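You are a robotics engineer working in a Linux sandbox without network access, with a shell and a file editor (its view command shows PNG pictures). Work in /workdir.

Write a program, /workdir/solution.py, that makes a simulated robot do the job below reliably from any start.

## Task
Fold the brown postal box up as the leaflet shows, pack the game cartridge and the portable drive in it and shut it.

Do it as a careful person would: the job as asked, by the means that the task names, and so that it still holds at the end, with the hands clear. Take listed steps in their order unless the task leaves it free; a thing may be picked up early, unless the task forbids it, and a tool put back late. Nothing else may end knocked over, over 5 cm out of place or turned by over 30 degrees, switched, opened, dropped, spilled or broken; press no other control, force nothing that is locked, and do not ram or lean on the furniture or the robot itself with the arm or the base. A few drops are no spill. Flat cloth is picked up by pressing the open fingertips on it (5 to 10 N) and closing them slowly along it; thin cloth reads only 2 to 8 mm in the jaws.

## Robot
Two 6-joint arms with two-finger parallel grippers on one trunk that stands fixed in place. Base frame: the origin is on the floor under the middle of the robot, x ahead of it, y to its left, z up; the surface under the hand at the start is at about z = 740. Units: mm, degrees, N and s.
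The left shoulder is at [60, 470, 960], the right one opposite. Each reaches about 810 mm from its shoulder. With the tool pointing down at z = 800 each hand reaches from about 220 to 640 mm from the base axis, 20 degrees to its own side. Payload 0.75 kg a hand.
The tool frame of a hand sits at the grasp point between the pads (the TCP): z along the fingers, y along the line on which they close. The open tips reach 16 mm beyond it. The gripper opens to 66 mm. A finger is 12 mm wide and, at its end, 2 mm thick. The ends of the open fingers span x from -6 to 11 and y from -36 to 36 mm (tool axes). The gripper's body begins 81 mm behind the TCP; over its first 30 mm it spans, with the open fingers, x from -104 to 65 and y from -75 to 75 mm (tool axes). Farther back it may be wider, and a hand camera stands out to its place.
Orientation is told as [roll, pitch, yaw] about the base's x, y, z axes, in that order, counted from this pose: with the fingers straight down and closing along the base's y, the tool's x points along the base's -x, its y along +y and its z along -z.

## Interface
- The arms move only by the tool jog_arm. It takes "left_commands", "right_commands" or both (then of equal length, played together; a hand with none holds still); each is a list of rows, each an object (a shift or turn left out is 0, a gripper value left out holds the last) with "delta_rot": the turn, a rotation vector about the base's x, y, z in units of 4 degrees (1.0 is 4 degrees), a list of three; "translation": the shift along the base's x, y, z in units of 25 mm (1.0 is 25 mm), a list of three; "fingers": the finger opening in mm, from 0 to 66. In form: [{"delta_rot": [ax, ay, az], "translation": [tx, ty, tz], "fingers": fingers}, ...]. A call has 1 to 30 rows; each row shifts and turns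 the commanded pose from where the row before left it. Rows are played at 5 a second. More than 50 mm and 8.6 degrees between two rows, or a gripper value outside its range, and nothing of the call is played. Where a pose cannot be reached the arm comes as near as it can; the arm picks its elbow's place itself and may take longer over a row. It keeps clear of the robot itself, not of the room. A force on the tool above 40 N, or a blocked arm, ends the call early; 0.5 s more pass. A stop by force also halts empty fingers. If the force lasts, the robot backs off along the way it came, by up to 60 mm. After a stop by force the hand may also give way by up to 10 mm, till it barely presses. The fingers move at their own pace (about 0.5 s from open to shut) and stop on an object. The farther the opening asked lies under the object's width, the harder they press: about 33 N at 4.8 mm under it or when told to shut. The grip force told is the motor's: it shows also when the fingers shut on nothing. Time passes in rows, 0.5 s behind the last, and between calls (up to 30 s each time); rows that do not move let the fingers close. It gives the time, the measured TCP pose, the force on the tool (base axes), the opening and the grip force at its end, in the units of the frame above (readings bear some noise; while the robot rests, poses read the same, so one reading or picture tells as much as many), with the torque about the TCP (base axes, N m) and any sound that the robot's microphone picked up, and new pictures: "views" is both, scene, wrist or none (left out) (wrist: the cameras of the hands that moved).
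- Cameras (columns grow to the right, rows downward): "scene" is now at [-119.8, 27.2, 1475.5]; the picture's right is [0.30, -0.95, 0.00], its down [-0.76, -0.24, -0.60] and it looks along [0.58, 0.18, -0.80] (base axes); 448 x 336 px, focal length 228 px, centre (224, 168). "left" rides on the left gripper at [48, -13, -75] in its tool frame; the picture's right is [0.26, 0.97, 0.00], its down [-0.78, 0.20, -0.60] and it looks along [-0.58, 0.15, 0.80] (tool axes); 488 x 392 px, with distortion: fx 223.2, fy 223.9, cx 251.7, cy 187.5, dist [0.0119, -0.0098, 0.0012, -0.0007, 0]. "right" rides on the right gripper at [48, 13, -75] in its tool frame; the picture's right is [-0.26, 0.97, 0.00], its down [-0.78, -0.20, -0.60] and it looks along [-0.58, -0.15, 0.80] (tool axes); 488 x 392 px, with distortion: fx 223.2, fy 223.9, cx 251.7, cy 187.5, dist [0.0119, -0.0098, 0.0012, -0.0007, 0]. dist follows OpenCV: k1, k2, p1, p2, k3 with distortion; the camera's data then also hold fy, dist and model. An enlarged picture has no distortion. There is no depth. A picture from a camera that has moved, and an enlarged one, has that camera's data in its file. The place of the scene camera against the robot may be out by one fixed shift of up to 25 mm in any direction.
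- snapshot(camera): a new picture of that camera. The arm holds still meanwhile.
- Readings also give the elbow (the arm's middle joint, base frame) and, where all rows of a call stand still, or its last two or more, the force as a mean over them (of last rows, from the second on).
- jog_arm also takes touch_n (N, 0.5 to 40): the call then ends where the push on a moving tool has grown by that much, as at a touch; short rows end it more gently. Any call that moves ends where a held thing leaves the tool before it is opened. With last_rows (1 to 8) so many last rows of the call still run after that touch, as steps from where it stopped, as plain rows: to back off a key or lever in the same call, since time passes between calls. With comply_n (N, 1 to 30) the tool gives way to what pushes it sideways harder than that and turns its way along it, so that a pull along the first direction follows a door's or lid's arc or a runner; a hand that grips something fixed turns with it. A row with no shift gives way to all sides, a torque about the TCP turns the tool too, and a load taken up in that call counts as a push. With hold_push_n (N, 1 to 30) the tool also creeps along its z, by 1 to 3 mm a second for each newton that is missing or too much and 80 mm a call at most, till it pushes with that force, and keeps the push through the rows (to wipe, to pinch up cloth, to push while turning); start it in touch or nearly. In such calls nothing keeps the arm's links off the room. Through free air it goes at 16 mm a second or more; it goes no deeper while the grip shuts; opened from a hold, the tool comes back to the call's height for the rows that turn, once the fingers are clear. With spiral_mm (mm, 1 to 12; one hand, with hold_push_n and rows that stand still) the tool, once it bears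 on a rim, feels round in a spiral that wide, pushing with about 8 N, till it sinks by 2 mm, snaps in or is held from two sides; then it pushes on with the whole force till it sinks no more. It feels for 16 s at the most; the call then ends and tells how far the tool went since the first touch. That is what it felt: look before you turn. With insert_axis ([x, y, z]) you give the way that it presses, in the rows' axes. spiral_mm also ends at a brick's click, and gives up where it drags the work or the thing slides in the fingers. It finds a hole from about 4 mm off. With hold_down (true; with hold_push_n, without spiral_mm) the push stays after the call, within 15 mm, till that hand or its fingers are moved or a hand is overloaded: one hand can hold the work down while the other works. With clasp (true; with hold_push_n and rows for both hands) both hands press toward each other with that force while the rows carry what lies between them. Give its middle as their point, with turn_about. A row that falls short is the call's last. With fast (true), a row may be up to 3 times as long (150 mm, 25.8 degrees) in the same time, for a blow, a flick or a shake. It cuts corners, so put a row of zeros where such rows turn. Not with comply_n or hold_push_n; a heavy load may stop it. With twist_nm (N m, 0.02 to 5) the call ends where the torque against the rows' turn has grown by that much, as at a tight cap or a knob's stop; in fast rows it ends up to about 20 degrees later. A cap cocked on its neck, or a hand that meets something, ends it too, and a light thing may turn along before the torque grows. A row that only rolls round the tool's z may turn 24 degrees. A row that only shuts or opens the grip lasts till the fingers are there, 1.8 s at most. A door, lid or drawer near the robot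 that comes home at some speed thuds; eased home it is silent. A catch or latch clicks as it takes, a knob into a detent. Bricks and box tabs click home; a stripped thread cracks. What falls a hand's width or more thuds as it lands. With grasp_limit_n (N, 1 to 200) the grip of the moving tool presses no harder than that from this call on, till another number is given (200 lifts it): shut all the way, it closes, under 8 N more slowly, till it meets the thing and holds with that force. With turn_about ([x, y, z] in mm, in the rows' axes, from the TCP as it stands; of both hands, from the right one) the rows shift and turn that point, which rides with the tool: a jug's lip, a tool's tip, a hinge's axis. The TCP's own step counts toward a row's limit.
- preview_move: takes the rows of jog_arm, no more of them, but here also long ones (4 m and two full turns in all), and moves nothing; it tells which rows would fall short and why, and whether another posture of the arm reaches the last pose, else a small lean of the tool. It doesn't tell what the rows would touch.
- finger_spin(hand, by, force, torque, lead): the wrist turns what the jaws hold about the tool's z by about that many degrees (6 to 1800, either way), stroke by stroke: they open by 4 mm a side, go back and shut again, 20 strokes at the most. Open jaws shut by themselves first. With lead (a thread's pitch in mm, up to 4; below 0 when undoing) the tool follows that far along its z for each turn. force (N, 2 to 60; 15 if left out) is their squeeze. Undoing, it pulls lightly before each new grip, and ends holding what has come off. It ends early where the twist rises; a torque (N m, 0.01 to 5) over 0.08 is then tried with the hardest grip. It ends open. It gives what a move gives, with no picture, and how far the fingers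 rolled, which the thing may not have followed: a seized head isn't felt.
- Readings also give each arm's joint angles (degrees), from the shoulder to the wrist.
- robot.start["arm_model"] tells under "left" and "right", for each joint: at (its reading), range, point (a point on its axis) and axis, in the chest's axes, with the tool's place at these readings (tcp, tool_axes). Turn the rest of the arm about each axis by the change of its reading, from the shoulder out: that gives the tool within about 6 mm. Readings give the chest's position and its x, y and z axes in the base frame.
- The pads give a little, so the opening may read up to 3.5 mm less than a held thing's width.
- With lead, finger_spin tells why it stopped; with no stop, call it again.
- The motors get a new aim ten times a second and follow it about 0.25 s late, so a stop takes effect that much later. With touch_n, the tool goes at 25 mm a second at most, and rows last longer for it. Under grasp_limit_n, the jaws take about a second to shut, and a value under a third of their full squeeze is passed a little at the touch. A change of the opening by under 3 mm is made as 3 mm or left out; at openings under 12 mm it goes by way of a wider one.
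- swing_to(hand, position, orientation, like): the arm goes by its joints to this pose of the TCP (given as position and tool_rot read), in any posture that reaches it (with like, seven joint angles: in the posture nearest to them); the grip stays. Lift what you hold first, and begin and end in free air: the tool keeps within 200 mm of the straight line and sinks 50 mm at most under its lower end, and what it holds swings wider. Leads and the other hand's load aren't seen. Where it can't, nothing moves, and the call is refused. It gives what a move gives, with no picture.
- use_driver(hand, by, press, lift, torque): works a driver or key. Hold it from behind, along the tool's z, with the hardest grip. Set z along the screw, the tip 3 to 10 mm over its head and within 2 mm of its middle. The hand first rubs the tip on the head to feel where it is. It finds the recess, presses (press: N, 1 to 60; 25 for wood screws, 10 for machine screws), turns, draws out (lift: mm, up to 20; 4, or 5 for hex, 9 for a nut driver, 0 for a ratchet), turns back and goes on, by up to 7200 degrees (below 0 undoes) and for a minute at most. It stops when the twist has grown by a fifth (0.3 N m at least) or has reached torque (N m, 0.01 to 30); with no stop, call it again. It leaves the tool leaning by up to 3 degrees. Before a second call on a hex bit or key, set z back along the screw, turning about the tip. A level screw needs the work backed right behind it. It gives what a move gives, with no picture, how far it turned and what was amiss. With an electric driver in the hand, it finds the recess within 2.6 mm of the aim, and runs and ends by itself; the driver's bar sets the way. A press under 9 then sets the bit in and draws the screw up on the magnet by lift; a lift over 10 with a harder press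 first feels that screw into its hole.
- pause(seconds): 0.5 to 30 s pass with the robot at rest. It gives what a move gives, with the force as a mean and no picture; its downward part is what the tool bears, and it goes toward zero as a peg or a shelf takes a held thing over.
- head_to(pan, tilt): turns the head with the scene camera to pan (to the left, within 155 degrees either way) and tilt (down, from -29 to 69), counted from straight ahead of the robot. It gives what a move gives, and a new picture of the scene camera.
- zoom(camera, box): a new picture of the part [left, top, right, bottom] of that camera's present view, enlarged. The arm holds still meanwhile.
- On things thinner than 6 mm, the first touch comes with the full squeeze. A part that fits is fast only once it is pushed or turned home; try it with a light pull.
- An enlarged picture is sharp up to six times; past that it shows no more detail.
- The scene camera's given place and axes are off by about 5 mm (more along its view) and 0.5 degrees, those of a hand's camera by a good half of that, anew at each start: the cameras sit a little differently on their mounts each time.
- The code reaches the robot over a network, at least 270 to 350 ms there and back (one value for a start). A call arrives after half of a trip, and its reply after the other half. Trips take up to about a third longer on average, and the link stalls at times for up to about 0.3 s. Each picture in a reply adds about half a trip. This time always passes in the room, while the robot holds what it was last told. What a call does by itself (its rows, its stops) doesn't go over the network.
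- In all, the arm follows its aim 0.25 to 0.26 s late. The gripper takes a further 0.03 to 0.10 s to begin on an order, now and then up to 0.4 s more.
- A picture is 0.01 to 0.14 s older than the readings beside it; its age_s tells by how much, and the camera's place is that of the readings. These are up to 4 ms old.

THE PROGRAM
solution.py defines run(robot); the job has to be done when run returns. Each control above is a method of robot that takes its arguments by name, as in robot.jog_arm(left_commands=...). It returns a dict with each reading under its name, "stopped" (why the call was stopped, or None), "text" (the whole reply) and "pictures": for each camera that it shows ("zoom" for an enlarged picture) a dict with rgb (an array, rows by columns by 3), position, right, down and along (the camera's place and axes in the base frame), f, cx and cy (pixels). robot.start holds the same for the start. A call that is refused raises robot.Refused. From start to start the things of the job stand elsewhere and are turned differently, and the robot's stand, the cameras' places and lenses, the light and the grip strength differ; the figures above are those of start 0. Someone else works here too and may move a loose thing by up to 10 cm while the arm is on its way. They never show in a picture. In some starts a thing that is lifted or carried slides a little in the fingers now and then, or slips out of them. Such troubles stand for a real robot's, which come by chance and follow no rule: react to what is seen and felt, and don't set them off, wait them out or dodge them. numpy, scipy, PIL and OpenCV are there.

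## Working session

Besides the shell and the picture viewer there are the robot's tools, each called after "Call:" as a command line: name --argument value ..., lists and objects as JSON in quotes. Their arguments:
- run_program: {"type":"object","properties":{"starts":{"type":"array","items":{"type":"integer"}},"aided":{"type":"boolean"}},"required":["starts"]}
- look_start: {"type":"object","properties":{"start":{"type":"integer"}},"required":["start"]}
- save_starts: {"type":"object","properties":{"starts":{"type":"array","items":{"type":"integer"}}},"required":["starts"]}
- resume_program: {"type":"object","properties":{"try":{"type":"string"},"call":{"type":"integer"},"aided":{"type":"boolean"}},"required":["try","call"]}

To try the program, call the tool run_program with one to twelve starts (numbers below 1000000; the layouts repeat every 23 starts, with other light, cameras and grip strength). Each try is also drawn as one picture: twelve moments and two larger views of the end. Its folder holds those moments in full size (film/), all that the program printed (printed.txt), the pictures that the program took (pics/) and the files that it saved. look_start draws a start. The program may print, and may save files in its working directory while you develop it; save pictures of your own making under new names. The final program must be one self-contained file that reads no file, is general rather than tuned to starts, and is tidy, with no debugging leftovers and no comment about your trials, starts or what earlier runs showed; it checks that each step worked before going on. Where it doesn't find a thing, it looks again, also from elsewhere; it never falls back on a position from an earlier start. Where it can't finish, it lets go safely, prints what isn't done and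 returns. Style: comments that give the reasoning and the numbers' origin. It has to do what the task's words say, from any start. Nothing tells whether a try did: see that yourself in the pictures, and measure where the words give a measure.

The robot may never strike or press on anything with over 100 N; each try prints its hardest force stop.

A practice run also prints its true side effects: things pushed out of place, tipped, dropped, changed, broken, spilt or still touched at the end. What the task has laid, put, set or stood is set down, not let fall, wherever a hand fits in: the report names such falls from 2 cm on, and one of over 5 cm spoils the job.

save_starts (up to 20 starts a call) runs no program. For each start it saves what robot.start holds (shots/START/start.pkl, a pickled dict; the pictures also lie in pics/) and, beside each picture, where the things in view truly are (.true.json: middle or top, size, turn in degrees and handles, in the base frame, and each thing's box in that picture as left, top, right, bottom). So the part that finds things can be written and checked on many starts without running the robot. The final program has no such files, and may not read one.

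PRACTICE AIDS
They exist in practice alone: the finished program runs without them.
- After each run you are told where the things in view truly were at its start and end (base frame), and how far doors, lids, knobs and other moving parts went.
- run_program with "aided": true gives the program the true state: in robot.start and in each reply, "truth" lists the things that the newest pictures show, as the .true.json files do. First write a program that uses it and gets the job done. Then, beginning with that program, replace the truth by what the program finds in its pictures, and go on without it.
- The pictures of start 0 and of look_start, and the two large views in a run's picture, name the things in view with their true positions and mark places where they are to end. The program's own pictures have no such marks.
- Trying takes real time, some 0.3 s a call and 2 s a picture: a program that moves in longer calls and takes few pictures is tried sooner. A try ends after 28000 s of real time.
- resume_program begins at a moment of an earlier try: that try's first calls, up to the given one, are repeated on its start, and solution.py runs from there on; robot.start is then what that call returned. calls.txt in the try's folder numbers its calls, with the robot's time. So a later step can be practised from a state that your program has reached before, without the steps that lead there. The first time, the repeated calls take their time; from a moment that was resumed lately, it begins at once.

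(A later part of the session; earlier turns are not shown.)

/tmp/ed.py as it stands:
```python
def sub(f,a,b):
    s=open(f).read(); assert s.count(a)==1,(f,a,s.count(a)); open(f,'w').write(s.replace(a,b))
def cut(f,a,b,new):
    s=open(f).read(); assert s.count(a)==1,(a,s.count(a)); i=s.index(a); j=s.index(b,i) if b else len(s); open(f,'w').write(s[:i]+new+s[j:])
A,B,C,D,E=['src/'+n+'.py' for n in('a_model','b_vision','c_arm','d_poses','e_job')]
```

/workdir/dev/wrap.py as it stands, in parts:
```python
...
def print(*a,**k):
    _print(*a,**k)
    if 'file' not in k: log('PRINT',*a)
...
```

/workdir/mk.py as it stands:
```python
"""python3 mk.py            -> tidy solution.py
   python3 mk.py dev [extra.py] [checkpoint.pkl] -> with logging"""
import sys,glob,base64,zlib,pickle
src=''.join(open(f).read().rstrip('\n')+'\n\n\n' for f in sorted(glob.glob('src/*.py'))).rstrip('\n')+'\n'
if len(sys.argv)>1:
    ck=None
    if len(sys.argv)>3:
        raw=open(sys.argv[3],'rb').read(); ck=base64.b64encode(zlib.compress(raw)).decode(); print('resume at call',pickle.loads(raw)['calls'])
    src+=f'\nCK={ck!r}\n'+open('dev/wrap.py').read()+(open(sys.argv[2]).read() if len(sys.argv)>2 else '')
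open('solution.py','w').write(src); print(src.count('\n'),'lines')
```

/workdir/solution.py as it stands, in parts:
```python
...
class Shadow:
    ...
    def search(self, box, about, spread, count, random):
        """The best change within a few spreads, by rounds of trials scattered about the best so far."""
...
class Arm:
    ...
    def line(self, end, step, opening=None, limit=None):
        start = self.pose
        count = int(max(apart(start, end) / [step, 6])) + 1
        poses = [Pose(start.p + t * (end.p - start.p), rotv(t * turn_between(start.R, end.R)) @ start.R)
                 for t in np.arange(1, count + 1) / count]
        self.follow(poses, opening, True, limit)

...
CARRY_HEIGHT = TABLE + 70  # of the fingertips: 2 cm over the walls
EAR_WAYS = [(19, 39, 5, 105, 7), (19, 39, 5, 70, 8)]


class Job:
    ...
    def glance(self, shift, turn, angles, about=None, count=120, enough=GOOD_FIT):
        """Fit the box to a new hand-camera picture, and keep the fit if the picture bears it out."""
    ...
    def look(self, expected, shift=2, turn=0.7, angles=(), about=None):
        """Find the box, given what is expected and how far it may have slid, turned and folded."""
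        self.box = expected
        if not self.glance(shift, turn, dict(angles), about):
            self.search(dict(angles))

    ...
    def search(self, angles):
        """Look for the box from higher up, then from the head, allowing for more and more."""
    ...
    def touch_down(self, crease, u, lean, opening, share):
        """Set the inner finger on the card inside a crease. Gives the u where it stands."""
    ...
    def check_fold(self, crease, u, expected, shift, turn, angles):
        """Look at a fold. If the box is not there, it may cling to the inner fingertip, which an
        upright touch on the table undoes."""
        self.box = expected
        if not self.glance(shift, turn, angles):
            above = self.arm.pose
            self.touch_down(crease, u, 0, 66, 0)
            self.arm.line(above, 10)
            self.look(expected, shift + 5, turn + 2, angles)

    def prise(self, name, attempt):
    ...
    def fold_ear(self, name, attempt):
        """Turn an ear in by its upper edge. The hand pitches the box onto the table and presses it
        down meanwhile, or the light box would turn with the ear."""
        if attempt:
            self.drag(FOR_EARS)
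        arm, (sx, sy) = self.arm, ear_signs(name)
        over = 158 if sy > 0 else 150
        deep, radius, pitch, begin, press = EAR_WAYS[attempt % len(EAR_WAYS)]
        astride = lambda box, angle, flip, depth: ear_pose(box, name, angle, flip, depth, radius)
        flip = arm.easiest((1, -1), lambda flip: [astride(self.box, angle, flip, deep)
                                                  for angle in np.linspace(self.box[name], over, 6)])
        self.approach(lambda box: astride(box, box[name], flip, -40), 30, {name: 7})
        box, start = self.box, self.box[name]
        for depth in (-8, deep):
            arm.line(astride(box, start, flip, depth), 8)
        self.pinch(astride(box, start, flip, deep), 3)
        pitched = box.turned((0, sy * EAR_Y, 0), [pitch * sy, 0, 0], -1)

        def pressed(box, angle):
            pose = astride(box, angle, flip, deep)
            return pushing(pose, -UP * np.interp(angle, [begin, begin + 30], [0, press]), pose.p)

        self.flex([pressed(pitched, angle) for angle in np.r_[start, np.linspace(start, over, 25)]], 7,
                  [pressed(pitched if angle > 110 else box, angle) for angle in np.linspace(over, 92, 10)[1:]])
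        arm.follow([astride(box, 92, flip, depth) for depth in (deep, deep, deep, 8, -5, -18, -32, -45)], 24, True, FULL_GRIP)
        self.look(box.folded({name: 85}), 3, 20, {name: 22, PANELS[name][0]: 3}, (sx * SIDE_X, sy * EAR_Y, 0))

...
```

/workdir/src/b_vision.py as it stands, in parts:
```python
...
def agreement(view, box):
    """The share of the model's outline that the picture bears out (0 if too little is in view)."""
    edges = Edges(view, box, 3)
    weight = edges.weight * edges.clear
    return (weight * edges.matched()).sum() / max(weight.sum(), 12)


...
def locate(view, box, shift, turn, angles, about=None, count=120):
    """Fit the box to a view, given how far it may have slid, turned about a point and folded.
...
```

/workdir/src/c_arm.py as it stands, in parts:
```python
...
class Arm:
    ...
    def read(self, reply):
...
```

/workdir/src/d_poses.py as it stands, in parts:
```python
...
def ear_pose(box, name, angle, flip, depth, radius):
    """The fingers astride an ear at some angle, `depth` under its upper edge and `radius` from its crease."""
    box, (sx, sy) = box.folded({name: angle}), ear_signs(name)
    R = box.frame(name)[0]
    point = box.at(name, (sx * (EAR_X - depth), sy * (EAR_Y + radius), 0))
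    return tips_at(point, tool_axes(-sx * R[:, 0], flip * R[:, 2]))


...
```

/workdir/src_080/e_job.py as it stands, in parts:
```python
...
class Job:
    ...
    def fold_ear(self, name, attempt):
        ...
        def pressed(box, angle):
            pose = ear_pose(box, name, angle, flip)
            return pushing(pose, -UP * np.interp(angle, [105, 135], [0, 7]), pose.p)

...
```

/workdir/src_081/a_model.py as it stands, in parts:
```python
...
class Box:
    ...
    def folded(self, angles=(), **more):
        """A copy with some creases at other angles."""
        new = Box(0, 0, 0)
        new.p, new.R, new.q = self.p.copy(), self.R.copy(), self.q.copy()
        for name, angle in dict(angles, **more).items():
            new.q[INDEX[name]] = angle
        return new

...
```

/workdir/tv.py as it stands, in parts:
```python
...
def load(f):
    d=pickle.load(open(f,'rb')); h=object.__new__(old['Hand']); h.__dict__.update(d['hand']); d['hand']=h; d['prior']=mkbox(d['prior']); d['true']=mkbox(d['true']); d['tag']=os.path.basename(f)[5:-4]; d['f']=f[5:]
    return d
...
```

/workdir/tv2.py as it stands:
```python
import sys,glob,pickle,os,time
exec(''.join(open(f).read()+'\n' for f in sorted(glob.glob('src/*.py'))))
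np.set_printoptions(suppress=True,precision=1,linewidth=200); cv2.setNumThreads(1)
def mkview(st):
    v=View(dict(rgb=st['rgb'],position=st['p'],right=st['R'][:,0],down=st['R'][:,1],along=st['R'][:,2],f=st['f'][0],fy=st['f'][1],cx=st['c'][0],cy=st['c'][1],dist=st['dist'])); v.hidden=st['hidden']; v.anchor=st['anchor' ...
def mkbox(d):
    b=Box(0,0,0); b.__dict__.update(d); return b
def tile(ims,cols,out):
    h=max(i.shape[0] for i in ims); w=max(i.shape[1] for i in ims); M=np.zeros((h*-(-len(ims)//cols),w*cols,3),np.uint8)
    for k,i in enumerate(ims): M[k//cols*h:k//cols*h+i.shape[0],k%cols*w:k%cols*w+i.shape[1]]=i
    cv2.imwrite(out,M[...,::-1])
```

```bash
cd /workdir; sed -n 400,530p src/e_job.py; cat > /tmp/t.py <<'E'
exec(open('tv2.py').read())
for n in ('s055_check_fold','s066_check_fold','s070_check_fold','s075_search'):
    st=pickle.load(open(f'runs/084_start24/{n}.pkl','rb')); print(n,st.keys()); 
    for k in st:
        if k not in('rgb','hidden','R','p','f','c','dist','anchor'): print('  ',k,str(st[k])[:600])
E
python3 /tmp/t.py
```

```text
    def fold_ears(self):
        self.drag(FOR_EARS)
        for name in EARS:
            self.achieve('fold an ear', lambda: self.box[name] > 72, lambda attempt: self.fold_ear(name, attempt),
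                         7, [name])

    def tip_forward(self, _):
        """Crease the front wall by holding a back ear and tipping the box onto that wall."""
        def pose(name, flip, angle, depth=35):
            box = self.box.folded({PANELS[name][0]: 90}).turned((0, -FRONT_Y, 0), [angle, 0, 0], min(angle / 10, 1))
            return ear_pose(box, name, 90, flip, depth, 28)

        self.drag(FOR_EARS)
        arm, over = self.arm, 88
        name, flip = arm.easiest([(name, flip) for name in ('back ear-', 'back ear+') for flip in (1, -1)],
                                 lambda option: [pose(*option, angle) for angle in np.linspace(0, over, 9)])
        self.approach(lambda box: ear_pose(box, name, box[name], flip, -40, 28), 30, {name: 7})
        for depth in (-8, 35):
            grip = ear_pose(self.box, name, self.box[name], flip, depth, 28)
            arm.line(grip, 9)
        self.pinch(grip, 3)
        self.flex([pose(name, flip, angle) for angle in np.linspace(0, over, 28)], 5,
                  [pose(name, flip, angle) for angle in np.r_[np.linspace(over, 4, 20)[1:], 2, 0]])
        arm.follow([pose(name, flip, 0, depth) for depth in (35, 35, 35, 22, 5, -15, -30, -45)], 26, True, FULL_GRIP)
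        self.look(self.box.folded({'front': 43, name: 90, PANELS[name][0]: 89}), 10, 5,
                  {'front': 6, 'side-': 3, 'side+': 3, **dict.fromkeys(EARS, 4)})

    def bend_top(self, _):
        """Hold the inner wall, stand the front wall against the ears and start the crease on top of
        it; then take the box along, to where its lid points at the wall of the room."""
        def way(box):
            out = [box.folded(front=angle) for angle in np.linspace(box['front'], 90, 11)]
            out += [box.folded(front=90, top=angle) for angle in np.linspace(box['top'], 44, 13)[1:]]
            back = [box.folded(front=90 - 40 * t, top=44 - 24 * t) for t in np.linspace(0, 1, 13)[1:]]
            return out, back + [back[-1].toward(FOR_ROLL, t) for t in np.linspace(0, 1, box.steps_to(FOR_ROLL))]

        arm = self.arm
        flip = arm.easiest((1, -1), lambda flip: [rim_pose(box, flip) for box in sum(way(self.box), [])[::3]])
        self.approach(lambda box: rim_pose(box, flip, 80), 34, {'front': 3}, 880)
        for short in (55, 2):
            arm.line(rim_pose(self.box, flip, short), 9)
        self.pinch(rim_pose(self.box, flip), 3)
        out, back = way(self.box)
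        self.flex([rim_pose(box, flip) for box in out], 3, [rim_pose(box, flip) for box in back])
        arm.follow([rim_pose(back[-1], flip, short) for short in (2, 2, 2, 15, 35, 55, 70, 80)], 34, True, FULL_GRIP)
        self.look(back[-1], 4, 1, {'front': 6, 'top': 6})

    def raise_front(self):
        self.achieve('raise the front wall', lambda: self.box['front'] > 33, self.tip_forward, 3, ['front', *EARS])
        self.achieve('bend the top of the front wall', lambda: self.box['front'] + self.box['top'] > 58,
                     self.bend_top, 3, ['front', 'top'])

    def reach_rim(self, crease, gap):
        """Bring the inner finger up to the outside of the raised front, just under its free edge."""
        u, z = crease.local(self.box.at('inner', (0, -INNER_Y, -HALF_T)))
        self.arm.travel(crease.pose(u + 14, z + 12, 0, gap), gap, 860)
        self.arm.line(crease.pose(u + 14, min(z - 6, 80), 0, gap), 9)
        return u + 9, min(z - 6, 80)

    def push_to_wall(self, flip, gap):
        """Slide the box back until its flap meets the wall of the room, which then keeps it from
        sliding away from the fingers. The card is the spring: this takes about 2 N."""
        for _ in range(3):
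            crease, was = Crease(self.box, 'front', flip), self.box
            u, z = self.reach_rim(crease, gap)
            self.arm.follow([crease.pose(u - by, z + min(by / 8, 5), 0, gap)
                             for by in np.r_[np.linspace(0, 70, 15), 60, 50, 40, 30]], free=True)
            for back, height in ((25, 110), (70, 135)):
                self.arm.line(crease.pose(u - back, height, 0, gap), 18)
            expected = was.folded()
            expected.p -= crease.out * 40
            self.look(expected, 15, 2, {'front': 6, 'top': 4})
            if norm(self.box.p - was.p) < 54:
                return
        raise Failed('nothing stops the box')

    def roll(self, _):
        """Roll the top and the inner wall over the ears, and bring the tabs to their slots."""
        arm, gap, high = self.arm, 44, 86
        if abs(self.box.yaw - FOR_ROLL.yaw) > 9:
            self.drag(FOR_ROLL)
        flip = arm.easiest((1, -1), lambda flip: [Crease(self.box, 'front', flip).pose(u, z, 0, gap) for u, z in
                                                  ((70, 110), (50, high), (-80, high), (-60, 15), (0, 15))])
        self.push_to_wall(flip, gap)
        crease = Crease(self.box, 'front', flip)

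        def arc(u, z, radius, angle):
            """A point on the outer face of a panel that turns about (u, z), from upright inward."""
            return u - radius * sind(angle) + HALF_T * cosd(angle), z + radius * cosd(angle) + HALF_T * sind(angle)

        def lean_on(u, z, angle, force):
            pose = crease.pose(u + TIP_THICKNESS * np.clip((90 - angle) / 20, 0, 1), z, 0, gap)
            return pushing(pose, -force * (crease.out * cosd(angle) + UP * sind(angle)), crease.at(u, z))

        # The back of the inner finger stands the wall up and lays the rest level about its top edge.
        u, z = self.reach_rim(crease, gap)
        arm.follow([lean_on(x, min(z + (u - x) / 6, high), 0, 1) for x in np.arange(u, 4, -6)])
        way = [lean_on(*arc(0, 49.6, 38, angle), angle, min(2 + angle / 7.5, 6)) for angle in np.linspace(6, 96, 16)]
        arm.follow(way[:8])
        arm.follow(way[8:])
        # Its tip then turns the inner wall down about the top's far edge; the outer finger backs the wall.
        way, gaps = [], []
        for angle in np.linspace(102, 130, 8):
            u, z = arc(-7, 49, 34, angle)
            gaps.append(min(gap, 1 - u + np.interp(angle, [102, 120], [3, 0])))
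            way.append(pushing(crease.pose(u, z, 0, gaps[-1]), -UP * 7 * sind(angle), crease.at(u, z)))
        arm.follow(way, gaps)
        # Both fingers go down astride the wall and close, which folds the inner wall against the ears.
        gap = arm.opening
        arm.follow([crease.pose(3 - gap, z - 2 + t * (7 - z), 5 * t, gap, press)
                    for t, press in zip(np.linspace(0, 1, 7), (7, 7, 7, 7, 6, 5, 3))])
        gaps = np.r_[np.linspace(gap, 8, 10)[1:], 8, 8]
        arm.follow([crease.pose(2 - x, 5, 5, x, 2) for x in gaps], np.r_[gaps[:-2] - 2, 0, 0], limit=FULL_GRIP)
        self.seat_tabs(crease, 2)

    def seat_tabs(self, crease, tries):
        """Pinch the double wall lightly and pull it down, until both tabs have clicked into their slots."""
        arm = self.arm
        astride = lambda z, gap, press=0: crease.pose(-3.3 - gap / 2, z, 0, gap, press, 0, 0.5)
        for attempt in range(tries):
            if attempt and arm.clicks:
                break
            arm.follow([astride(z, 22) for z in (8, 10, 15, 17)], 22, limit=FULL_GRIP)
            arm.follow([astride(17, 10)] * 6, 0, limit=9)
            for squeeze in (9, 12, 8):
                arm.follow([astride(9, 10, press) for press in (4, 8, 10, 10, 10, 10, 10, 10)], 0, limit=squeeze)
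                if arm.clicks > 1:
                    break
        # The inner finger leaves sideways first, so that it cannot lift the inner wall out again.
        z = crease.local(arm.tip())[1]
s055_check_fold dict_keys(['view', 'box', 'args', 'new', 'true'])
   view {'rgb': array([[[122, 105,  79],
        [123, 107,  80],
        [125, 107,  81],
        ...,
        [ 16,  17,  18],
        [ 17,  17,  17],
        [ 20,  19,  19]],

       [[124, 106,  81],
        [123, 106,  80],
        [123, 105,  79],
        ...,
        [ 14,  16,  16],
        [ 17,  18,  18],
        [ 21,  21,  21]],

       [[124, 106,  82],
        [124, 108,  82],
        [124, 107,  81],
        ...,
        [ 13,  14,  14],
        [ 16,  17,  17],
        [ 17,  18,  18]],

       ...,

       [[ 12,  13,  12],
        [ 15,  14,  14],
        [ 16,  16,  15],
        .
   box {'p': array([356.3, 288.4, 741.5]), 'R': array([[ 0.5,  0.9,  0. ],
       [-0.9,  0.5,  0. ],
       [ 0. ,  0. ,  1. ]]), 'q': array([ 0., 47., -0.,  0.,  0., -0., -0., -0., -0., -0.,  0.,  0.,  0.,  0.,  0.])}
   args (9, 2, {'side-': 7}, None, 120)
   new {'p': array([364. , 286.5, 741.5]), 'R': array([[ 0.5,  0.8,  0. ],
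       [-0.8,  0.5,  0. ],
       [ 0. ,  0. ,  1. ]]), 'q': array([ 0. , 51.8, -0. ,  0. ,  0. , -0. , -0. , -0. , -0. , -0. ,  0. ,  0. ,  0. ,  0. ,  0. ])}
   true ({'name': 'brown postal box', 'centre': [372.0, 287.0, 742.0], 'size': [173.0, 128.0, 3.0], 'yaw': -57.0, 'tilt': 0, 'foot_top_z': [740.0, 743.0]}, {'side-': 48.4, 'back ear-': 0.0, 'front ear-': 0.0, 'back': -0.1, 'front': 0.9, 'top': 0.4, 'wing-': 0.2, 'inner': 0.2, 'lid': 0.0, 'side+': 0.3, 'back ear+': 0.1, 'front ear+': 1.0})
s066_check_fold dict_keys(['view', 'box', 'args', 'new', 'true'])
   view {'rgb': array([[[145, 123,  91],
        [147, 124,  93],
        [149, 126,  95],
        ...,
        [124, 126, 124],
        [124, 127, 123],
        [125, 127, 123]],

       [[147, 125,  94],
        [147, 125,  94],
        [148, 126,  96],
        ...,
        [123, 125, 124],
        [123, 126, 123],
        [123, 125, 123]],

       [[148, 125,  95],
        [148, 124,  95],
        [148, 124,  96],
        ...,
        [121, 123, 121],
        [122, 124, 121],
        [121, 123, 121]],

       ...,

       [[ 19,  19,  18],
        [ 19,  18,  17],
        [ 19,  20,  19],
        .
   box {'p': array([364. , 286.5, 741.5]), 'R': array([[ 0.5,  0.8,  0. ],
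       [-0.8,  0.5,  0. ],
       [ 0. ,  0. ,  1. ]]), 'q': array([  0.,  87.,  -0., -12.,   0., -12.,  -0.,  -0.,  -0.,  -0.,   0.,   0.,   0.,   0.,   0.])}
   args (9, 2, {'side-': 7, 'front ear-': 9, 'back ear-': 9}, None, 120)
   new {'p': array([352.4, 297.8, 741.5]), 'R': array([[ 0.5,  0.8,  0. ],
       [-0.8,  0.5,  0. ],
       [ 0. ,  0. ,  1. ]]), 'q': array([  0. ,  79.9,  -0. , -11.9,   0. , -11.8,  -0. ,  -0. ,  -0. ,  -0. ,   0. ,   0. ,   0. ,   0. ,   0. ])}
   true ({'name': 'brown postal box', 'centre': [371.0, 281.0, 742.0], 'size': [173.0, 128.0, 3.0], 'yaw': -56.0, 'tilt': 0, 'foot_top_z': [740.0, 743.0]}, {'side-': 25.5, 'back ear-': 0.0, 'front ear-': -0.0, 'back': -0.3, 'front': 1.0, 'top': 0.4, 'wing-': 0.5, 'inner': 0.2, 'lid': -0.1, 'side+': 0.3, 'back ear+': 0.3, 'front ear+': 1.1})
s070_check_fold dict_keys(['view', 'box', 'args', 'new', 'true'])
   view {'rgb': array([[[132, 114,  85],
        [134, 115,  87],
        [134, 115,  87],
        ...,
        [116, 117, 114],
        [117, 118, 115],
        [117, 119, 116]],

       [[132, 114,  86],
        [134, 115,  87],
        [134, 115,  86],
        ...,
        [115, 116, 114],
        [115, 116, 114],
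        [114, 117, 114]],

       [[131, 113,  85],
        [131, 113,  85],
        [134, 115,  87],
        ...,
        [116, 116, 114],
        [116, 117, 115],
        [114, 116, 114]],

       ...,

       [[ 16,  16,  15],
        [ 17,  16,  15],
        [ 18,  17,  16],
        .
   box {'p': array([364. , 286.5, 741.5]), 'R': array([[ 0.5,  0.8,  0. ],
       [-0.8,  0.5,  0. ],
       [ 0. ,  0. ,  1. ]]), 'q': array([  0.,  87.,  -0., -12.,   0., -12.,  -0.,  -0.,  -0.,  -0.,   0.,   0.,   0.,   0.,   0.])}
   args (14, 4, {'side-': 7, 'front ear-': 9, 'back ear-': 9}, None, 120)
   new {'p': array([350.1, 293.2, 741.5]), 'R': array([[ 0.5,  0.9,  0. ],
       [-0.9,  0.5,  0. ],
       [ 0. ,  0. ,  1. ]]), 'q': array([  0. ,  79.7,  -0. , -12. ,   0. , -12.5,  -0. ,  -0. ,  -0. ,  -0. ,   0. ,   0. ,   0. ,   0. ,   0. ])}
   true ({'name': 'brown postal box', 'centre': [368.0, 284.0, 742.0], 'size': [173.0, 128.0, 3.0], 'yaw': -57.0, 'tilt': 0, 'foot_top_z': [740.0, 743.0]}, {'side-': 24.3, 'back ear-': 0.0, 'front ear-': -0.0, 'back': -0.0, 'front': 0.7, 'top': 0.4, 'wing-': 0.5, 'inner': 0.2, 'lid': 0.0, 'side+': 0.3, 'back ear+': 0.3, 'front ear+': 1.1})
s075_search dict_keys(['view', 'box', 'args', 'new', 'true'])
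   view {'rgb': array([[[133, 139, 139],
        [134, 140, 139],
        [133, 140, 138],
        ...,
        [100, 103, 105],
        [101, 103, 105],
        [100, 103, 104]],

       [[136, 141, 141],
        [135, 141, 140],
        [134, 140, 138],
        ...,
        [101, 105, 105],
        [102, 104, 105],
        [101, 102, 104]],

       [[135, 139, 141],
        [135, 141, 141],
        [135, 141, 140],
        ...,
        [100, 104, 104],
        [101, 103, 105],
        [102, 104, 105]],

       ...,

       [[ 24,  24,  22],
        [ 24,  24,  22],
        [ 24,  23,  21],
        .
   box {'p': array([364. , 286.5, 741.5]), 'R': array([[ 0.5,  0.8,  0. ],
       [-0.8,  0.5,  0. ],
       [ 0. ,  0. ,  1. ]]), 'q': array([  0.,  87.,  -0., -12.,   0., -12.,  -0.,  -0.,  -0.,  -0.,   0.,   0.,   0.,   0.,   0.])}
   args (35, 12, {'side-': 7, 'front ear-': 9, 'back ear-': 9}, (0, 50, 0), 400)
   new {'p': array([360.2, 283.9, 741.5]), 'R': array([[ 0.5,  0.8,  0. ],
       [-0.8,  0.5,  0. ],
       [ 0. ,  0. ,  1. ]]), 'q': array([  0. ,  88.2,  -0. , -12. ,   0. , -10.9,  -0. ,   0. ,   0. ,   0. ,   0. ,   0. ,   0. ,   0. ,   0. ])}
   true ({'name': 'brown postal box', 'centre': [368.0, 284.0, 742.0], 'size': [173.0, 128.0, 3.0], 'yaw': -57.0, 'tilt': 0, 'foot_top_z': [740.0, 743.0]}, {'side-': 24.3, 'back ear-': 0.0, 'front ear-': -0.0, 'back': -0.0, 'front': 0.7, 'top': 0.4, 'wing-': 0.5, 'inner': 0.2, 'lid': 0.0, 'side+': 0.3, 'back ear+': 0.3, 'front ear+': 1.1})
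```

```bash
cd /workdir; cat > /tmp/t.py <<'E'
exec(open('tv2.py').read())
for n in ('s066_check_fold','s070_check_fold','s055_check_fold'):
    st=pickle.load(open(f'runs/084_start24/{n}.pkl','rb'))
    for a,sp in((30,8),(47,12),(20,7)):
        v=mkview(st['view']); b=mkbox(st['box']).folded({'side-':a,'front ear-':0,'back ear-':0})
        t=time.time(); new,ch,_=locate(v,b,9,2,{'side-':sp},None,120)
        print(n,a,sp,new.p,new['side-'],round(agreement(v,new),2),round(time.time()-t,1),st['true'][1]['side-'])
E
OMP_NUM_THREADS=1 python3 /tmp/t.py; grep -n "check_fold\|laid\|fold_over" runs/084_start24/log.txt | head -20; sed -n 60,80p runs/084_start24/calls.txt | cut -c1-200
```

```text
s066_check_fold 30 8 [364.  280.2 741.5] 25.90947003360747 0.88 1.2 25.5
s066_check_fold 47 12 [363.3 280.9 741.5] 37.410352086039474 0.81 1.2 25.5
s066_check_fold 20 7 [364.1 280.3 741.5] 25.15720610603069 0.88 0.9 25.5
s070_check_fold 30 8 [360.8 282.7 741.5] 23.034457078861323 0.89 1.0 24.3
s070_check_fold 47 12 [360.2 283.4 741.5] 43.183785386447745 0.85 1.0 24.3
s070_check_fold 20 7 [360.9 282.8 741.5] 22.138853225952168 0.89 1.0 24.3
s055_check_fold 30 8 [365.1 285.2 741.5] 48.112815974969934 0.94 1.2 48.4
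s055_check_fold 47 12 [364.  286.6 741.5] 52.12714011275863 0.94 1.3 48.4
s055_check_fold 20 7 [368.5 279.4 741.5] 20.162691745381654 0.49 0.9 48.4
16:[45 95s]   see prise/check_fold a=0.89 (356,288,-60) err(-7,-1,0.0) side-=22 | off:  | T (363,289,741,-60,t0) side-=23 0.9s
18:[50 107s] TEXT stopped in row 10 (left hand): the held thing left the tool; the commanded pose is now the measured one achieve/act/fold_over/follow
19:[55 115s]   see fold_over/check_fold a=0.94 (364,286,-57) err(-8,-1,-0.4) side-=52 | off:  | T (372,287,742,-57,t0) side-=48 1.7s
21:[66 145s]   see fold_over/check_fold a=0.39 (352,298,-57) err(-19,17,-0.7) side-=80 fe-=-12 be-=-12 | off: side-+54 be--12 fe--12 | T (371,281,742,-56,t0) side-=26 fe-=-0 be-=0 1.7s
23:[70 154s]   see fold_over/check_fold a=0.33 (350,293,-62) err(-18,9,-4.6) side-=80 fe-=-12 be-=-13 | off: side-+55 be--13 fe--12 | T (368,284,742,-57,t0) side-=24 fe-=-0 be-=0 1.9s
24:[75 163s]   see check_fold/search a=0.77 (360,284,-57) err(-8,-0,-0.4) side-=88 fe-=-12 be-=-11 | off: side-+64 be--11 fe--12 | T (368,284,742,-57,t0) side-=24 fe-=-0 be-=0 3.1s
43:[148 283s]   see prise/check_fold a=0.81 (363,293,-60) err(-7,-1,-0.2) side+=3 | off: side-+64 be--11 | T (370,294,741,-60,t0) side+=3 1.0s
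64:[231 418s]   see prise/check_fold a=0.84 (363,301,-61) err(-7,-1,-0.4) side+=5 | off: side-+64 be--11 | T (370,302,741,-61,t0) side+=5 2.4s
85:[315 557s]   see prise/check_fold a=0.95 (366,311,-65) err(-7,0,-0.7) side+=23 | off: side-+64 be--11 | T (373,311,741,-64,t0) side+=24 1.4s
87:[324 575s]   see fold_over/check_fold a=0.92 (366,311,-63) err(-7,-2,-0.3) side+=49 | off: side-+64 be--11 | T (373,313,742,-63,t0) side+=48 1.5s
89:[335 606s]   see fold_over/check_fold a=0.99 (365,315,-64) err(-7,-2,-0.6) side+=86 fe+=-8 be+=-6 | off: side-+64 be--11 | T (372,317,741,-63,t0) side+=86 fe+=-6 be+=-6 2.0s
60 127.1 s jog_arm
61 128.4 s jog_arm
62 130.8 s jog_arm
63 139.7 s pause
64 143.0 s jog_arm
65 145.9 s jog_arm
66 146.3 s snapshot
67 150.5 s jog_arm
68 152.4 s jog_arm
69 154.5 s jog_arm
70 154.9 s snapshot
71 158.5 s jog_arm
72 161.4 s jog_arm
73 162.6 s swing_to
74 163.7 s jog_arm
75 164.0 s snapshot
76 169.9 s jog_arm
77 171.0 s swing_to
78 172.2 s jog_arm
79 172.6 s snapshot
80 174.4 s jog_arm
```

```bash
cd /workdir; cp -r src src_084; grep -n "class Crease" -A14 src/d_poses.py; cat > /tmp/e.py <<'EOF'
exec(open('/tmp/ed.py').read())
sub(E,"EAR_WAYS = [(19, 39, 5, 105, 7), (19, 39, 5, 70, 8)]\n","")
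sub(E,"""        over = 158 if sy > 0 else 150
        deep, radius, pitch, begin, press = EAR_WAYS[attempt % len(EAR_WAYS)]
        astride = lambda box, angle, flip, depth: ear_pose(box, name, angle, flip, depth, radius)
""","""        over, deep = 158 if sy > 0 else 150, 19  # an ear springs back by about 70 degrees
        pitch = (3, 2, 4)[attempt % 3]  # just enough to set the box's near edge on the table
        astride = lambda box, angle, flip, depth: ear_pose(box, name, angle, flip, depth, 39)
""")
sub(E,"np.interp(angle, [begin, begin + 30], [0, press])","np.interp(angle, [105, 135], [0, 7])")
sub(E,'''        """Look at a fold. If the box is not there, it may cling to the inner fingertip, which an
        upright touch on the table undoes."""
        self.box = expected
        if not self.glance(shift, turn, angles):
            above = self.arm.pose
            self.touch_down(crease, u, 0, 66, 0)
            self.arm.line(above, 10)
            self.look(expected, shift + 5, turn + 2, angles)
''','''        """Look at a fold. If it is not as expected, the panel may have slipped out early and lie low.
        Or the box may cling to the inner fingertip, which an upright touch on the table undoes."""
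        guesses = ((expected, angles), (self.box.folded({crease.name: 30}), {crease.name: 8}))
        for attempt in range(2):
            if attempt:
                above = self.arm.pose
                self.touch_down(crease, u, 0, 66, 0)
                self.arm.line(above, 10)
            for self.box, loose in guesses:
                if self.glance(shift + 5 * attempt, turn + 2 * attempt, loose):
                    return
        self.box = expected
        self.search(angles)
''')
EOF
python3 /tmp/e.py; OMP_NUM_THREADS=1 timeout 100 python3 mock.py 1 2>&1 | tail -15; python3 mk.py; wc solution.py; python3 -m pyflakes solution.py; grep -n -i "truth\|debug\|open(\|pickle\|start [0-9]\|trial\b" solution.py
```

```text
8:class Crease:
9-    """Hand poses across a crease that lies on the table: u runs outward over its panel and z up.
10-    The fingers close along u; `flip` says which is the inner one, `tilt` leans the hand along the crease."""
11-
12-    def __init__(self, box, name, flip=1, tilt=0):
13-        self.name, self.flip, self.tilt = name, flip, tilt
14-        place, edge, self.room = FOLDS[name]
15-        k = INDEX[name]
16-        R, p = box.frame(NAMES[PARENT[k]])
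17-        self.along = unit(R @ AXIS[k] * [1, 1, 0])
18-        self.out = np.cross(UP, self.along)
19-        self.origin = np.r_[(R @ (PIVOT[k] + abs(AXIS[k]) * place) + p)[:2], TABLE]
20-        self.edge = self.local(box.at(name, (*edge, -HALF_T)))
21-        self.length = norm(self.local(box.at(name, (*edge, 0))) - [0, HALF_T])
22-
1 calls 400 sim 832 cpu 4
1854 lines
 1854 12698 97432 solution.py
526:        trial = copy.copy(view)
527:        trial.correct(x[-6:])
528:        new, x, doubt = refine(trial, box, about, loose, x, radii)
529:        score = Edges(trial, new, 3).score() / 2 + shadow.score(box, about, x[None, :-6])[0] / 2
749:        # From readings to truth: joint offsets and a shift, and what the latest looks added to them.
python3.13: No module named pyflakes
```

```bash
cd /workdir; cat > /tmp/e.py <<'EOF'
exec(open('/tmp/ed.py').read())
sub(E,'''            for self.box, loose in guesses:
''','''            for box, loose in guesses:
                self.box = box
''')
EOF
python3 /tmp/e.py; python3 mk.py; python3 -c "import solution; print(solution.run)"; cp solution.py solution_085.py
```

```text
1855 lines
<function run at 0x7f77c33cfec0>
```

Call:
run_program --starts '[115,119,121,122,129,130,131,132,133,135,136,117]' --aided false

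```text
start 115: the program ran to its end; ended at 1033 s after 483 calls; force stops 0; side effects: none; picture: runs/085_start115/film.png
truly, at the start (base frame, mm): brown postal box middle [408.0, 292.0, 741.0], turned -29.0 degrees; game cartridge middle [351.0, 13.0, 748.0], turned 175.0 degrees; brown postal box inside top [409.0, 293.0, 743.0], turned -29.0 degrees; portable drive middle [458.0, 53.0, 748.0], turned 136.0 degrees; brown postal box back wall middle [451.0, 369.0, 741.0], turned to -0.0 degrees (shut 90.0, open 0.0); brown postal box left side middle [311.0, 345.0, 741.0], turned to -0.0 degrees (shut 90.0, open 0.0); brown postal box left back ear middle [353.0, 422.0, 741.0], turned to 0.0 degrees (shut 90.0, open 0.0); brown postal box front wall middle [366.0, 214.0, 741.0], turned to -0.0 degrees (shut 90.0, open 0.0); brown postal box lid middle [490.0, 442.0, 741.0], turned to -0.0 degrees (shut 90.0, open 0.0); brown postal box left front ear middle [268.0, 266.0, 741.0], turned to -0.0 degrees (shut 90.0, open 0.0); brown postal box left lid wing middle [404.0, 492.0, 741.0], turned to 0.0 degrees (shut 90.0, open 0.0); brown postal box right side middle [505.0, 239.0, 741.0], turned to -0.0 degrees (shut 90.0, open 0.0); brown postal box right back ear middle [547.0, 316.0, 741.0], turned to 0.0 degrees (shut 90.0, open 0.0); brown postal box wall top middle [353.0, 190.0, 741.0], turned to -0.0 degrees (shut 90.0, open 0.0); brown postal box inner wall middle [340.0, 166.0, 741.0], turned to 0.0 degrees (shut 90.0, open 0.0); brown postal box right lid wing middle [579.0, 397.0, 741.0], turned to 0.0 degrees (shut 90.0, open 0.0)
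truly, at the end (base frame, mm): brown postal box middle [423.0, 246.0, 741.0], turned -6.0 degrees; game cartridge middle [390.0, 250.0, 751.0], turned -96.0 degrees; brown postal box inside top [423.0, 248.0, 743.0], turned -6.0 degrees; portable drive middle [457.0, 243.0, 751.0], turned 84.0 degrees; network lead middle [312.0, -263.0, 743.0]; network plug middle [434.0, -291.0, 746.0], turned -90.0 degrees; network plug middle [434.0, -235.0, 746.0], turned -90.0 degrees; brown postal box left back ear middle [370.0, 313.0, 766.0], turned to 89.5 degrees (shut 90.0, open 0.0); brown postal box back wall middle [430.0, 311.0, 766.0], turned to 87.4 degrees (shut 90.0, open 0.0); brown postal box lid middle [424.0, 253.0, 789.0], turned to 92.8 degrees (shut 90.0, open 0.0); video plug middle [430.0, -158.0, 745.0], turned -90.0 degrees; brown postal box right back ear middle [489.0, 300.0, 766.0], turned to 89.5 degrees (shut 90.0, open 0.0); brown postal box left lid wing middle [343.0, 259.0, 772.0], turned to 93.4 degrees (shut 90.0, open 0.0); video lead middle [310.0, -130.0, 743.0]; brown postal box left side middle [337.0, 255.0, 766.0], turned to 89.9 degrees (shut 90.0, open 0.0); video plug middle [430.0, -102.0, 745.0], turned -90.0 degrees
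truly, parts that move: brown postal box back wall turns from 90 (shut) to 0 (open) degrees: -0 at the start, -0.8 to 90.5 on the way, 87.4 at the end; brown postal box left side turns from 90 (shut) to 0 (open) degrees: -0 at the start, -0 to 156.2 on the way, 89.9 at the end; brown postal box left back ear turns from 90 (shut) to 0 (open) degrees: 0 at the start, -63.6 to 155.5 on the way, 89.5 at the end; brown postal box front wall turns from 90 (shut) to 0 (open) degrees: -0 at the start, -0 to 90.6 on the way, 89.4 at the end; brown postal box lid turns from 90 (shut) to 0 (open) degrees: -0 at the start, -0.2 to 92.8 on the way, 92.8 at the end; brown postal box left front ear turns from 90 (shut) to 0 (open) degrees: -0 at the start, -63.6 to 150 on the way, 89.6 at the end; brown postal box left lid wing turns from 90 (shut) to 0 (open) degrees: 0 at the start, 0 to 157 on the way, 93.4 at the end; brown postal box right side turns from 90 (shut) to 0 (open) degrees: -0 at the start, -0 to 148 on the way, 89.4 at the end
Done: find the box
Done: fold up the sides
Done: turn in the ears
Done: raise the front wall
Done: roll it over and lock its tabs
Done: fold the wings and the flap
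Done: raise the back wall
Could not pack the portable drive: the portable drive is not in the fingers
Done: pack the cartridge and the drive
Done: shut the lid

start 119: the program ran to its end; ended at 1017 s after 469 calls; force stops 0; side effects: none; picture: runs/085_start119/film.png
truly, at the start (base frame, mm): brown postal box middle [434.0, 273.0, 741.0], turned -91.0 degrees; game cartridge middle [367.0, 1.0, 748.0], turned -152.0 degrees; brown postal box inside top [436.0, 273.0, 743.0], turned -91.0 degrees; portable drive middle [508.0, 20.0, 748.0], turned 12.0 degrees; brown postal box left side middle [435.0, 384.0, 741.0], turned to -0.0 degrees (shut 90.0, open 0.0); brown postal box left front ear middle [346.0, 385.0, 741.0], turned to -0.0 degrees (shut 90.0, open 0.0); brown postal box left back ear middle [523.0, 382.0, 741.0], turned to 0.0 degrees (shut 90.0, open 0.0); video lead middle [310.0, -130.0, 743.0]; brown postal box front wall middle [346.0, 274.0, 741.0], turned to -0.0 degrees (shut 90.0, open 0.0); brown postal box wall top middle [318.0, 275.0, 741.0], turned to -0.0 degrees (shut 90.0, open 0.0); brown postal box inner wall middle [291.0, 275.0, 741.0], turned to 0.0 degrees (shut 90.0, open 0.0); video plug middle [430.0, -102.0, 745.0], turned -90.0 degrees; brown postal box back wall middle [522.0, 272.0, 741.0], turned to -0.0 degrees (shut 90.0, open 0.0); brown postal box right front ear middle [342.0, 164.0, 741.0], turned to -0.0 degrees (shut 90.0, open 0.0); video plug middle [430.0, -158.0, 745.0], turned -90.0 degrees; brown postal box left lid wing middle [609.0, 370.0, 741.0], turned to 0.0 degrees (shut 90.0, open 0.0)
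truly, at the end (base frame, mm): brown postal box middle [412.0, 252.0, 741.0], turned -7.0 degrees; game cartridge middle [380.0, 258.0, 751.0], turned -97.0 degrees; brown postal box inside top [412.0, 254.0, 743.0], turned -7.0 degrees; portable drive middle [444.0, 248.0, 751.0], turned 83.0 degrees; network lead middle [312.0, -263.0, 743.0]; network plug middle [434.0, -291.0, 746.0], turned -90.0 degrees; brown postal box left back ear middle [360.0, 320.0, 766.0], turned to 89.4 degrees (shut 90.0, open 0.0); network plug middle [434.0, -235.0, 746.0], turned -90.0 degrees; brown postal box back wall middle [420.0, 317.0, 766.0], turned to 87.5 degrees (shut 90.0, open 0.0); brown postal box lid middle [413.0, 259.0, 787.0], turned to 94.6 degrees (shut 90.0, open 0.0); brown postal box right back ear middle [478.0, 306.0, 766.0], turned to 89.5 degrees (shut 90.0, open 0.0); video plug middle [430.0, -158.0, 745.0], turned -90.0 degrees; brown postal box left lid wing middle [332.0, 267.0, 770.0], turned to 93.6 degrees (shut 90.0, open 0.0); brown postal box left side middle [326.0, 262.0, 766.0], turned to 89.8 degrees (shut 90.0, open 0.0); video lead middle [310.0, -130.0, 743.0]; brown postal box right lid wing middle [494.0, 247.0, 769.0], turned to 89.3 degrees (shut 90.0, open 0.0)
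truly, parts that move: brown postal box left side turns from 90 (shut) to 0 (open) degrees: -0 at the start, -0 to 153.8 on the way, 89.8 at the end; brown postal box left front ear turns from 90 (shut) to 0 (open) degrees: -0 at the start, -55.6 to 149.6 on the way, 89.6 at the end; brown postal box left back ear turns from 90 (shut) to 0 (open) degrees: 0 at the start, -55.6 to 156.3 on the way, 89.4 at the end; brown postal box front wall turns from 90 (shut) to 0 (open) degrees: -0 at the start, -0 to 90.6 on the way, 89.4 at the end; brown postal box wall top turns from 90 (shut) to 0 (open) degrees: -0 at the start, -0 to 98.4 on the way, 88.2 at the end; brown postal box inner wall turns from 90 (shut) to 0 (open) degrees: 0 at the start, 0 to 108 on the way, 90.9 at the end; brown postal box back wall turns from 90 (shut) to 0 (open) degrees: -0 at the start, -0.8 to 90.5 on the way, 87.5 at the end; brown postal box right front ear turns from 90 (shut) to 0 (open) degrees: -0 at the start, -50.3 to 151.5 on the way, 89.6 at the end
Done: find the box
Done: fold up the sides
Done: turn in the ears
Done: raise the front wall
Done: roll it over and lock its tabs
Done: fold the wings and the flap
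Done: raise the back wall
Done: pack the cartridge and the drive
Done: shut the lid

start 121: the program ran to its end; ended at 930 s after 423 calls; force stops 1, the hardest at 40 N; side effects: none; picture: runs/085_start121/film.png
truly, at the start (base frame, mm): brown postal box middle [483.0, 377.0, 741.0], turned -54.0 degrees; game cartridge middle [324.0, -25.0, 748.0], turned 44.0 degrees; brown postal box inside top [485.0, 378.0, 743.0], turned -54.0 degrees; portable drive middle [462.0, 58.0, 748.0], turned -158.0 degrees; brown postal box left side middle [419.0, 466.0, 741.0], turned to -0.0 degrees (shut 90.0, open 0.0); brown postal box left front ear middle [346.0, 414.0, 741.0], turned to -0.0 degrees (shut 90.0, open 0.0); brown postal box left back ear middle [490.0, 518.0, 741.0], turned to 0.0 degrees (shut 90.0, open 0.0); brown postal box front wall middle [412.0, 325.0, 741.0], turned to -0.0 degrees (shut 90.0, open 0.0); new stick module middle [439.0, -820.0, 775.0], turned -89.0 degrees; brown postal box wall top middle [389.0, 309.0, 741.0], turned to -0.0 degrees (shut 90.0, open 0.0); brown postal box back wall middle [555.0, 428.0, 741.0], turned to -0.0 degrees (shut 90.0, open 0.0); brown postal box inner wall middle [368.0, 293.0, 741.0], turned to 0.0 degrees (shut 90.0, open 0.0); gamepad faceplate middle [445.0, -840.0, 776.0], turned -90.0 degrees; modular gamepad shell middle [428.0, -840.0, 761.0], turned -90.0 degrees; network plug middle [434.0, -291.0, 746.0], turned -90.0 degrees; brown postal box left lid wing middle [566.0, 559.0, 741.0], turned to 0.0 degrees (shut 90.0, open 0.0)
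truly, at the end (base frame, mm): brown postal box middle [406.0, 251.0, 741.0], turned -7.0 degrees; game cartridge middle [374.0, 254.0, 751.0], turned -96.0 degrees; brown postal box inside top [406.0, 252.0, 743.0], turned -7.0 degrees; portable drive middle [438.0, 248.0, 751.0], turned -97.0 degrees; network lead middle [312.0, -263.0, 743.0]; network plug middle [434.0, -291.0, 746.0], turned -90.0 degrees; network plug middle [434.0, -235.0, 746.0], turned -90.0 degrees; brown postal box left back ear middle [353.0, 318.0, 766.0], turned to 89.8 degrees (shut 90.0, open 0.0); brown postal box back wall middle [413.0, 315.0, 766.0], turned to 87.5 degrees (shut 90.0, open 0.0); brown postal box lid middle [406.0, 258.0, 788.0], turned to 94.2 degrees (shut 90.0, open 0.0); video plug middle [430.0, -158.0, 745.0], turned -90.0 degrees; brown postal box right back ear middle [472.0, 304.0, 766.0], turned to 89.9 degrees (shut 90.0, open 0.0); video lead middle [310.0, -130.0, 743.0]; brown postal box left lid wing middle [325.0, 265.0, 770.0], turned to 92.0 degrees (shut 90.0, open 0.0); brown postal box left side middle [319.0, 260.0, 766.0], turned to 89.7 degrees (shut 90.0, open 0.0); video plug middle [430.0, -102.0, 745.0], turned -90.0 degrees
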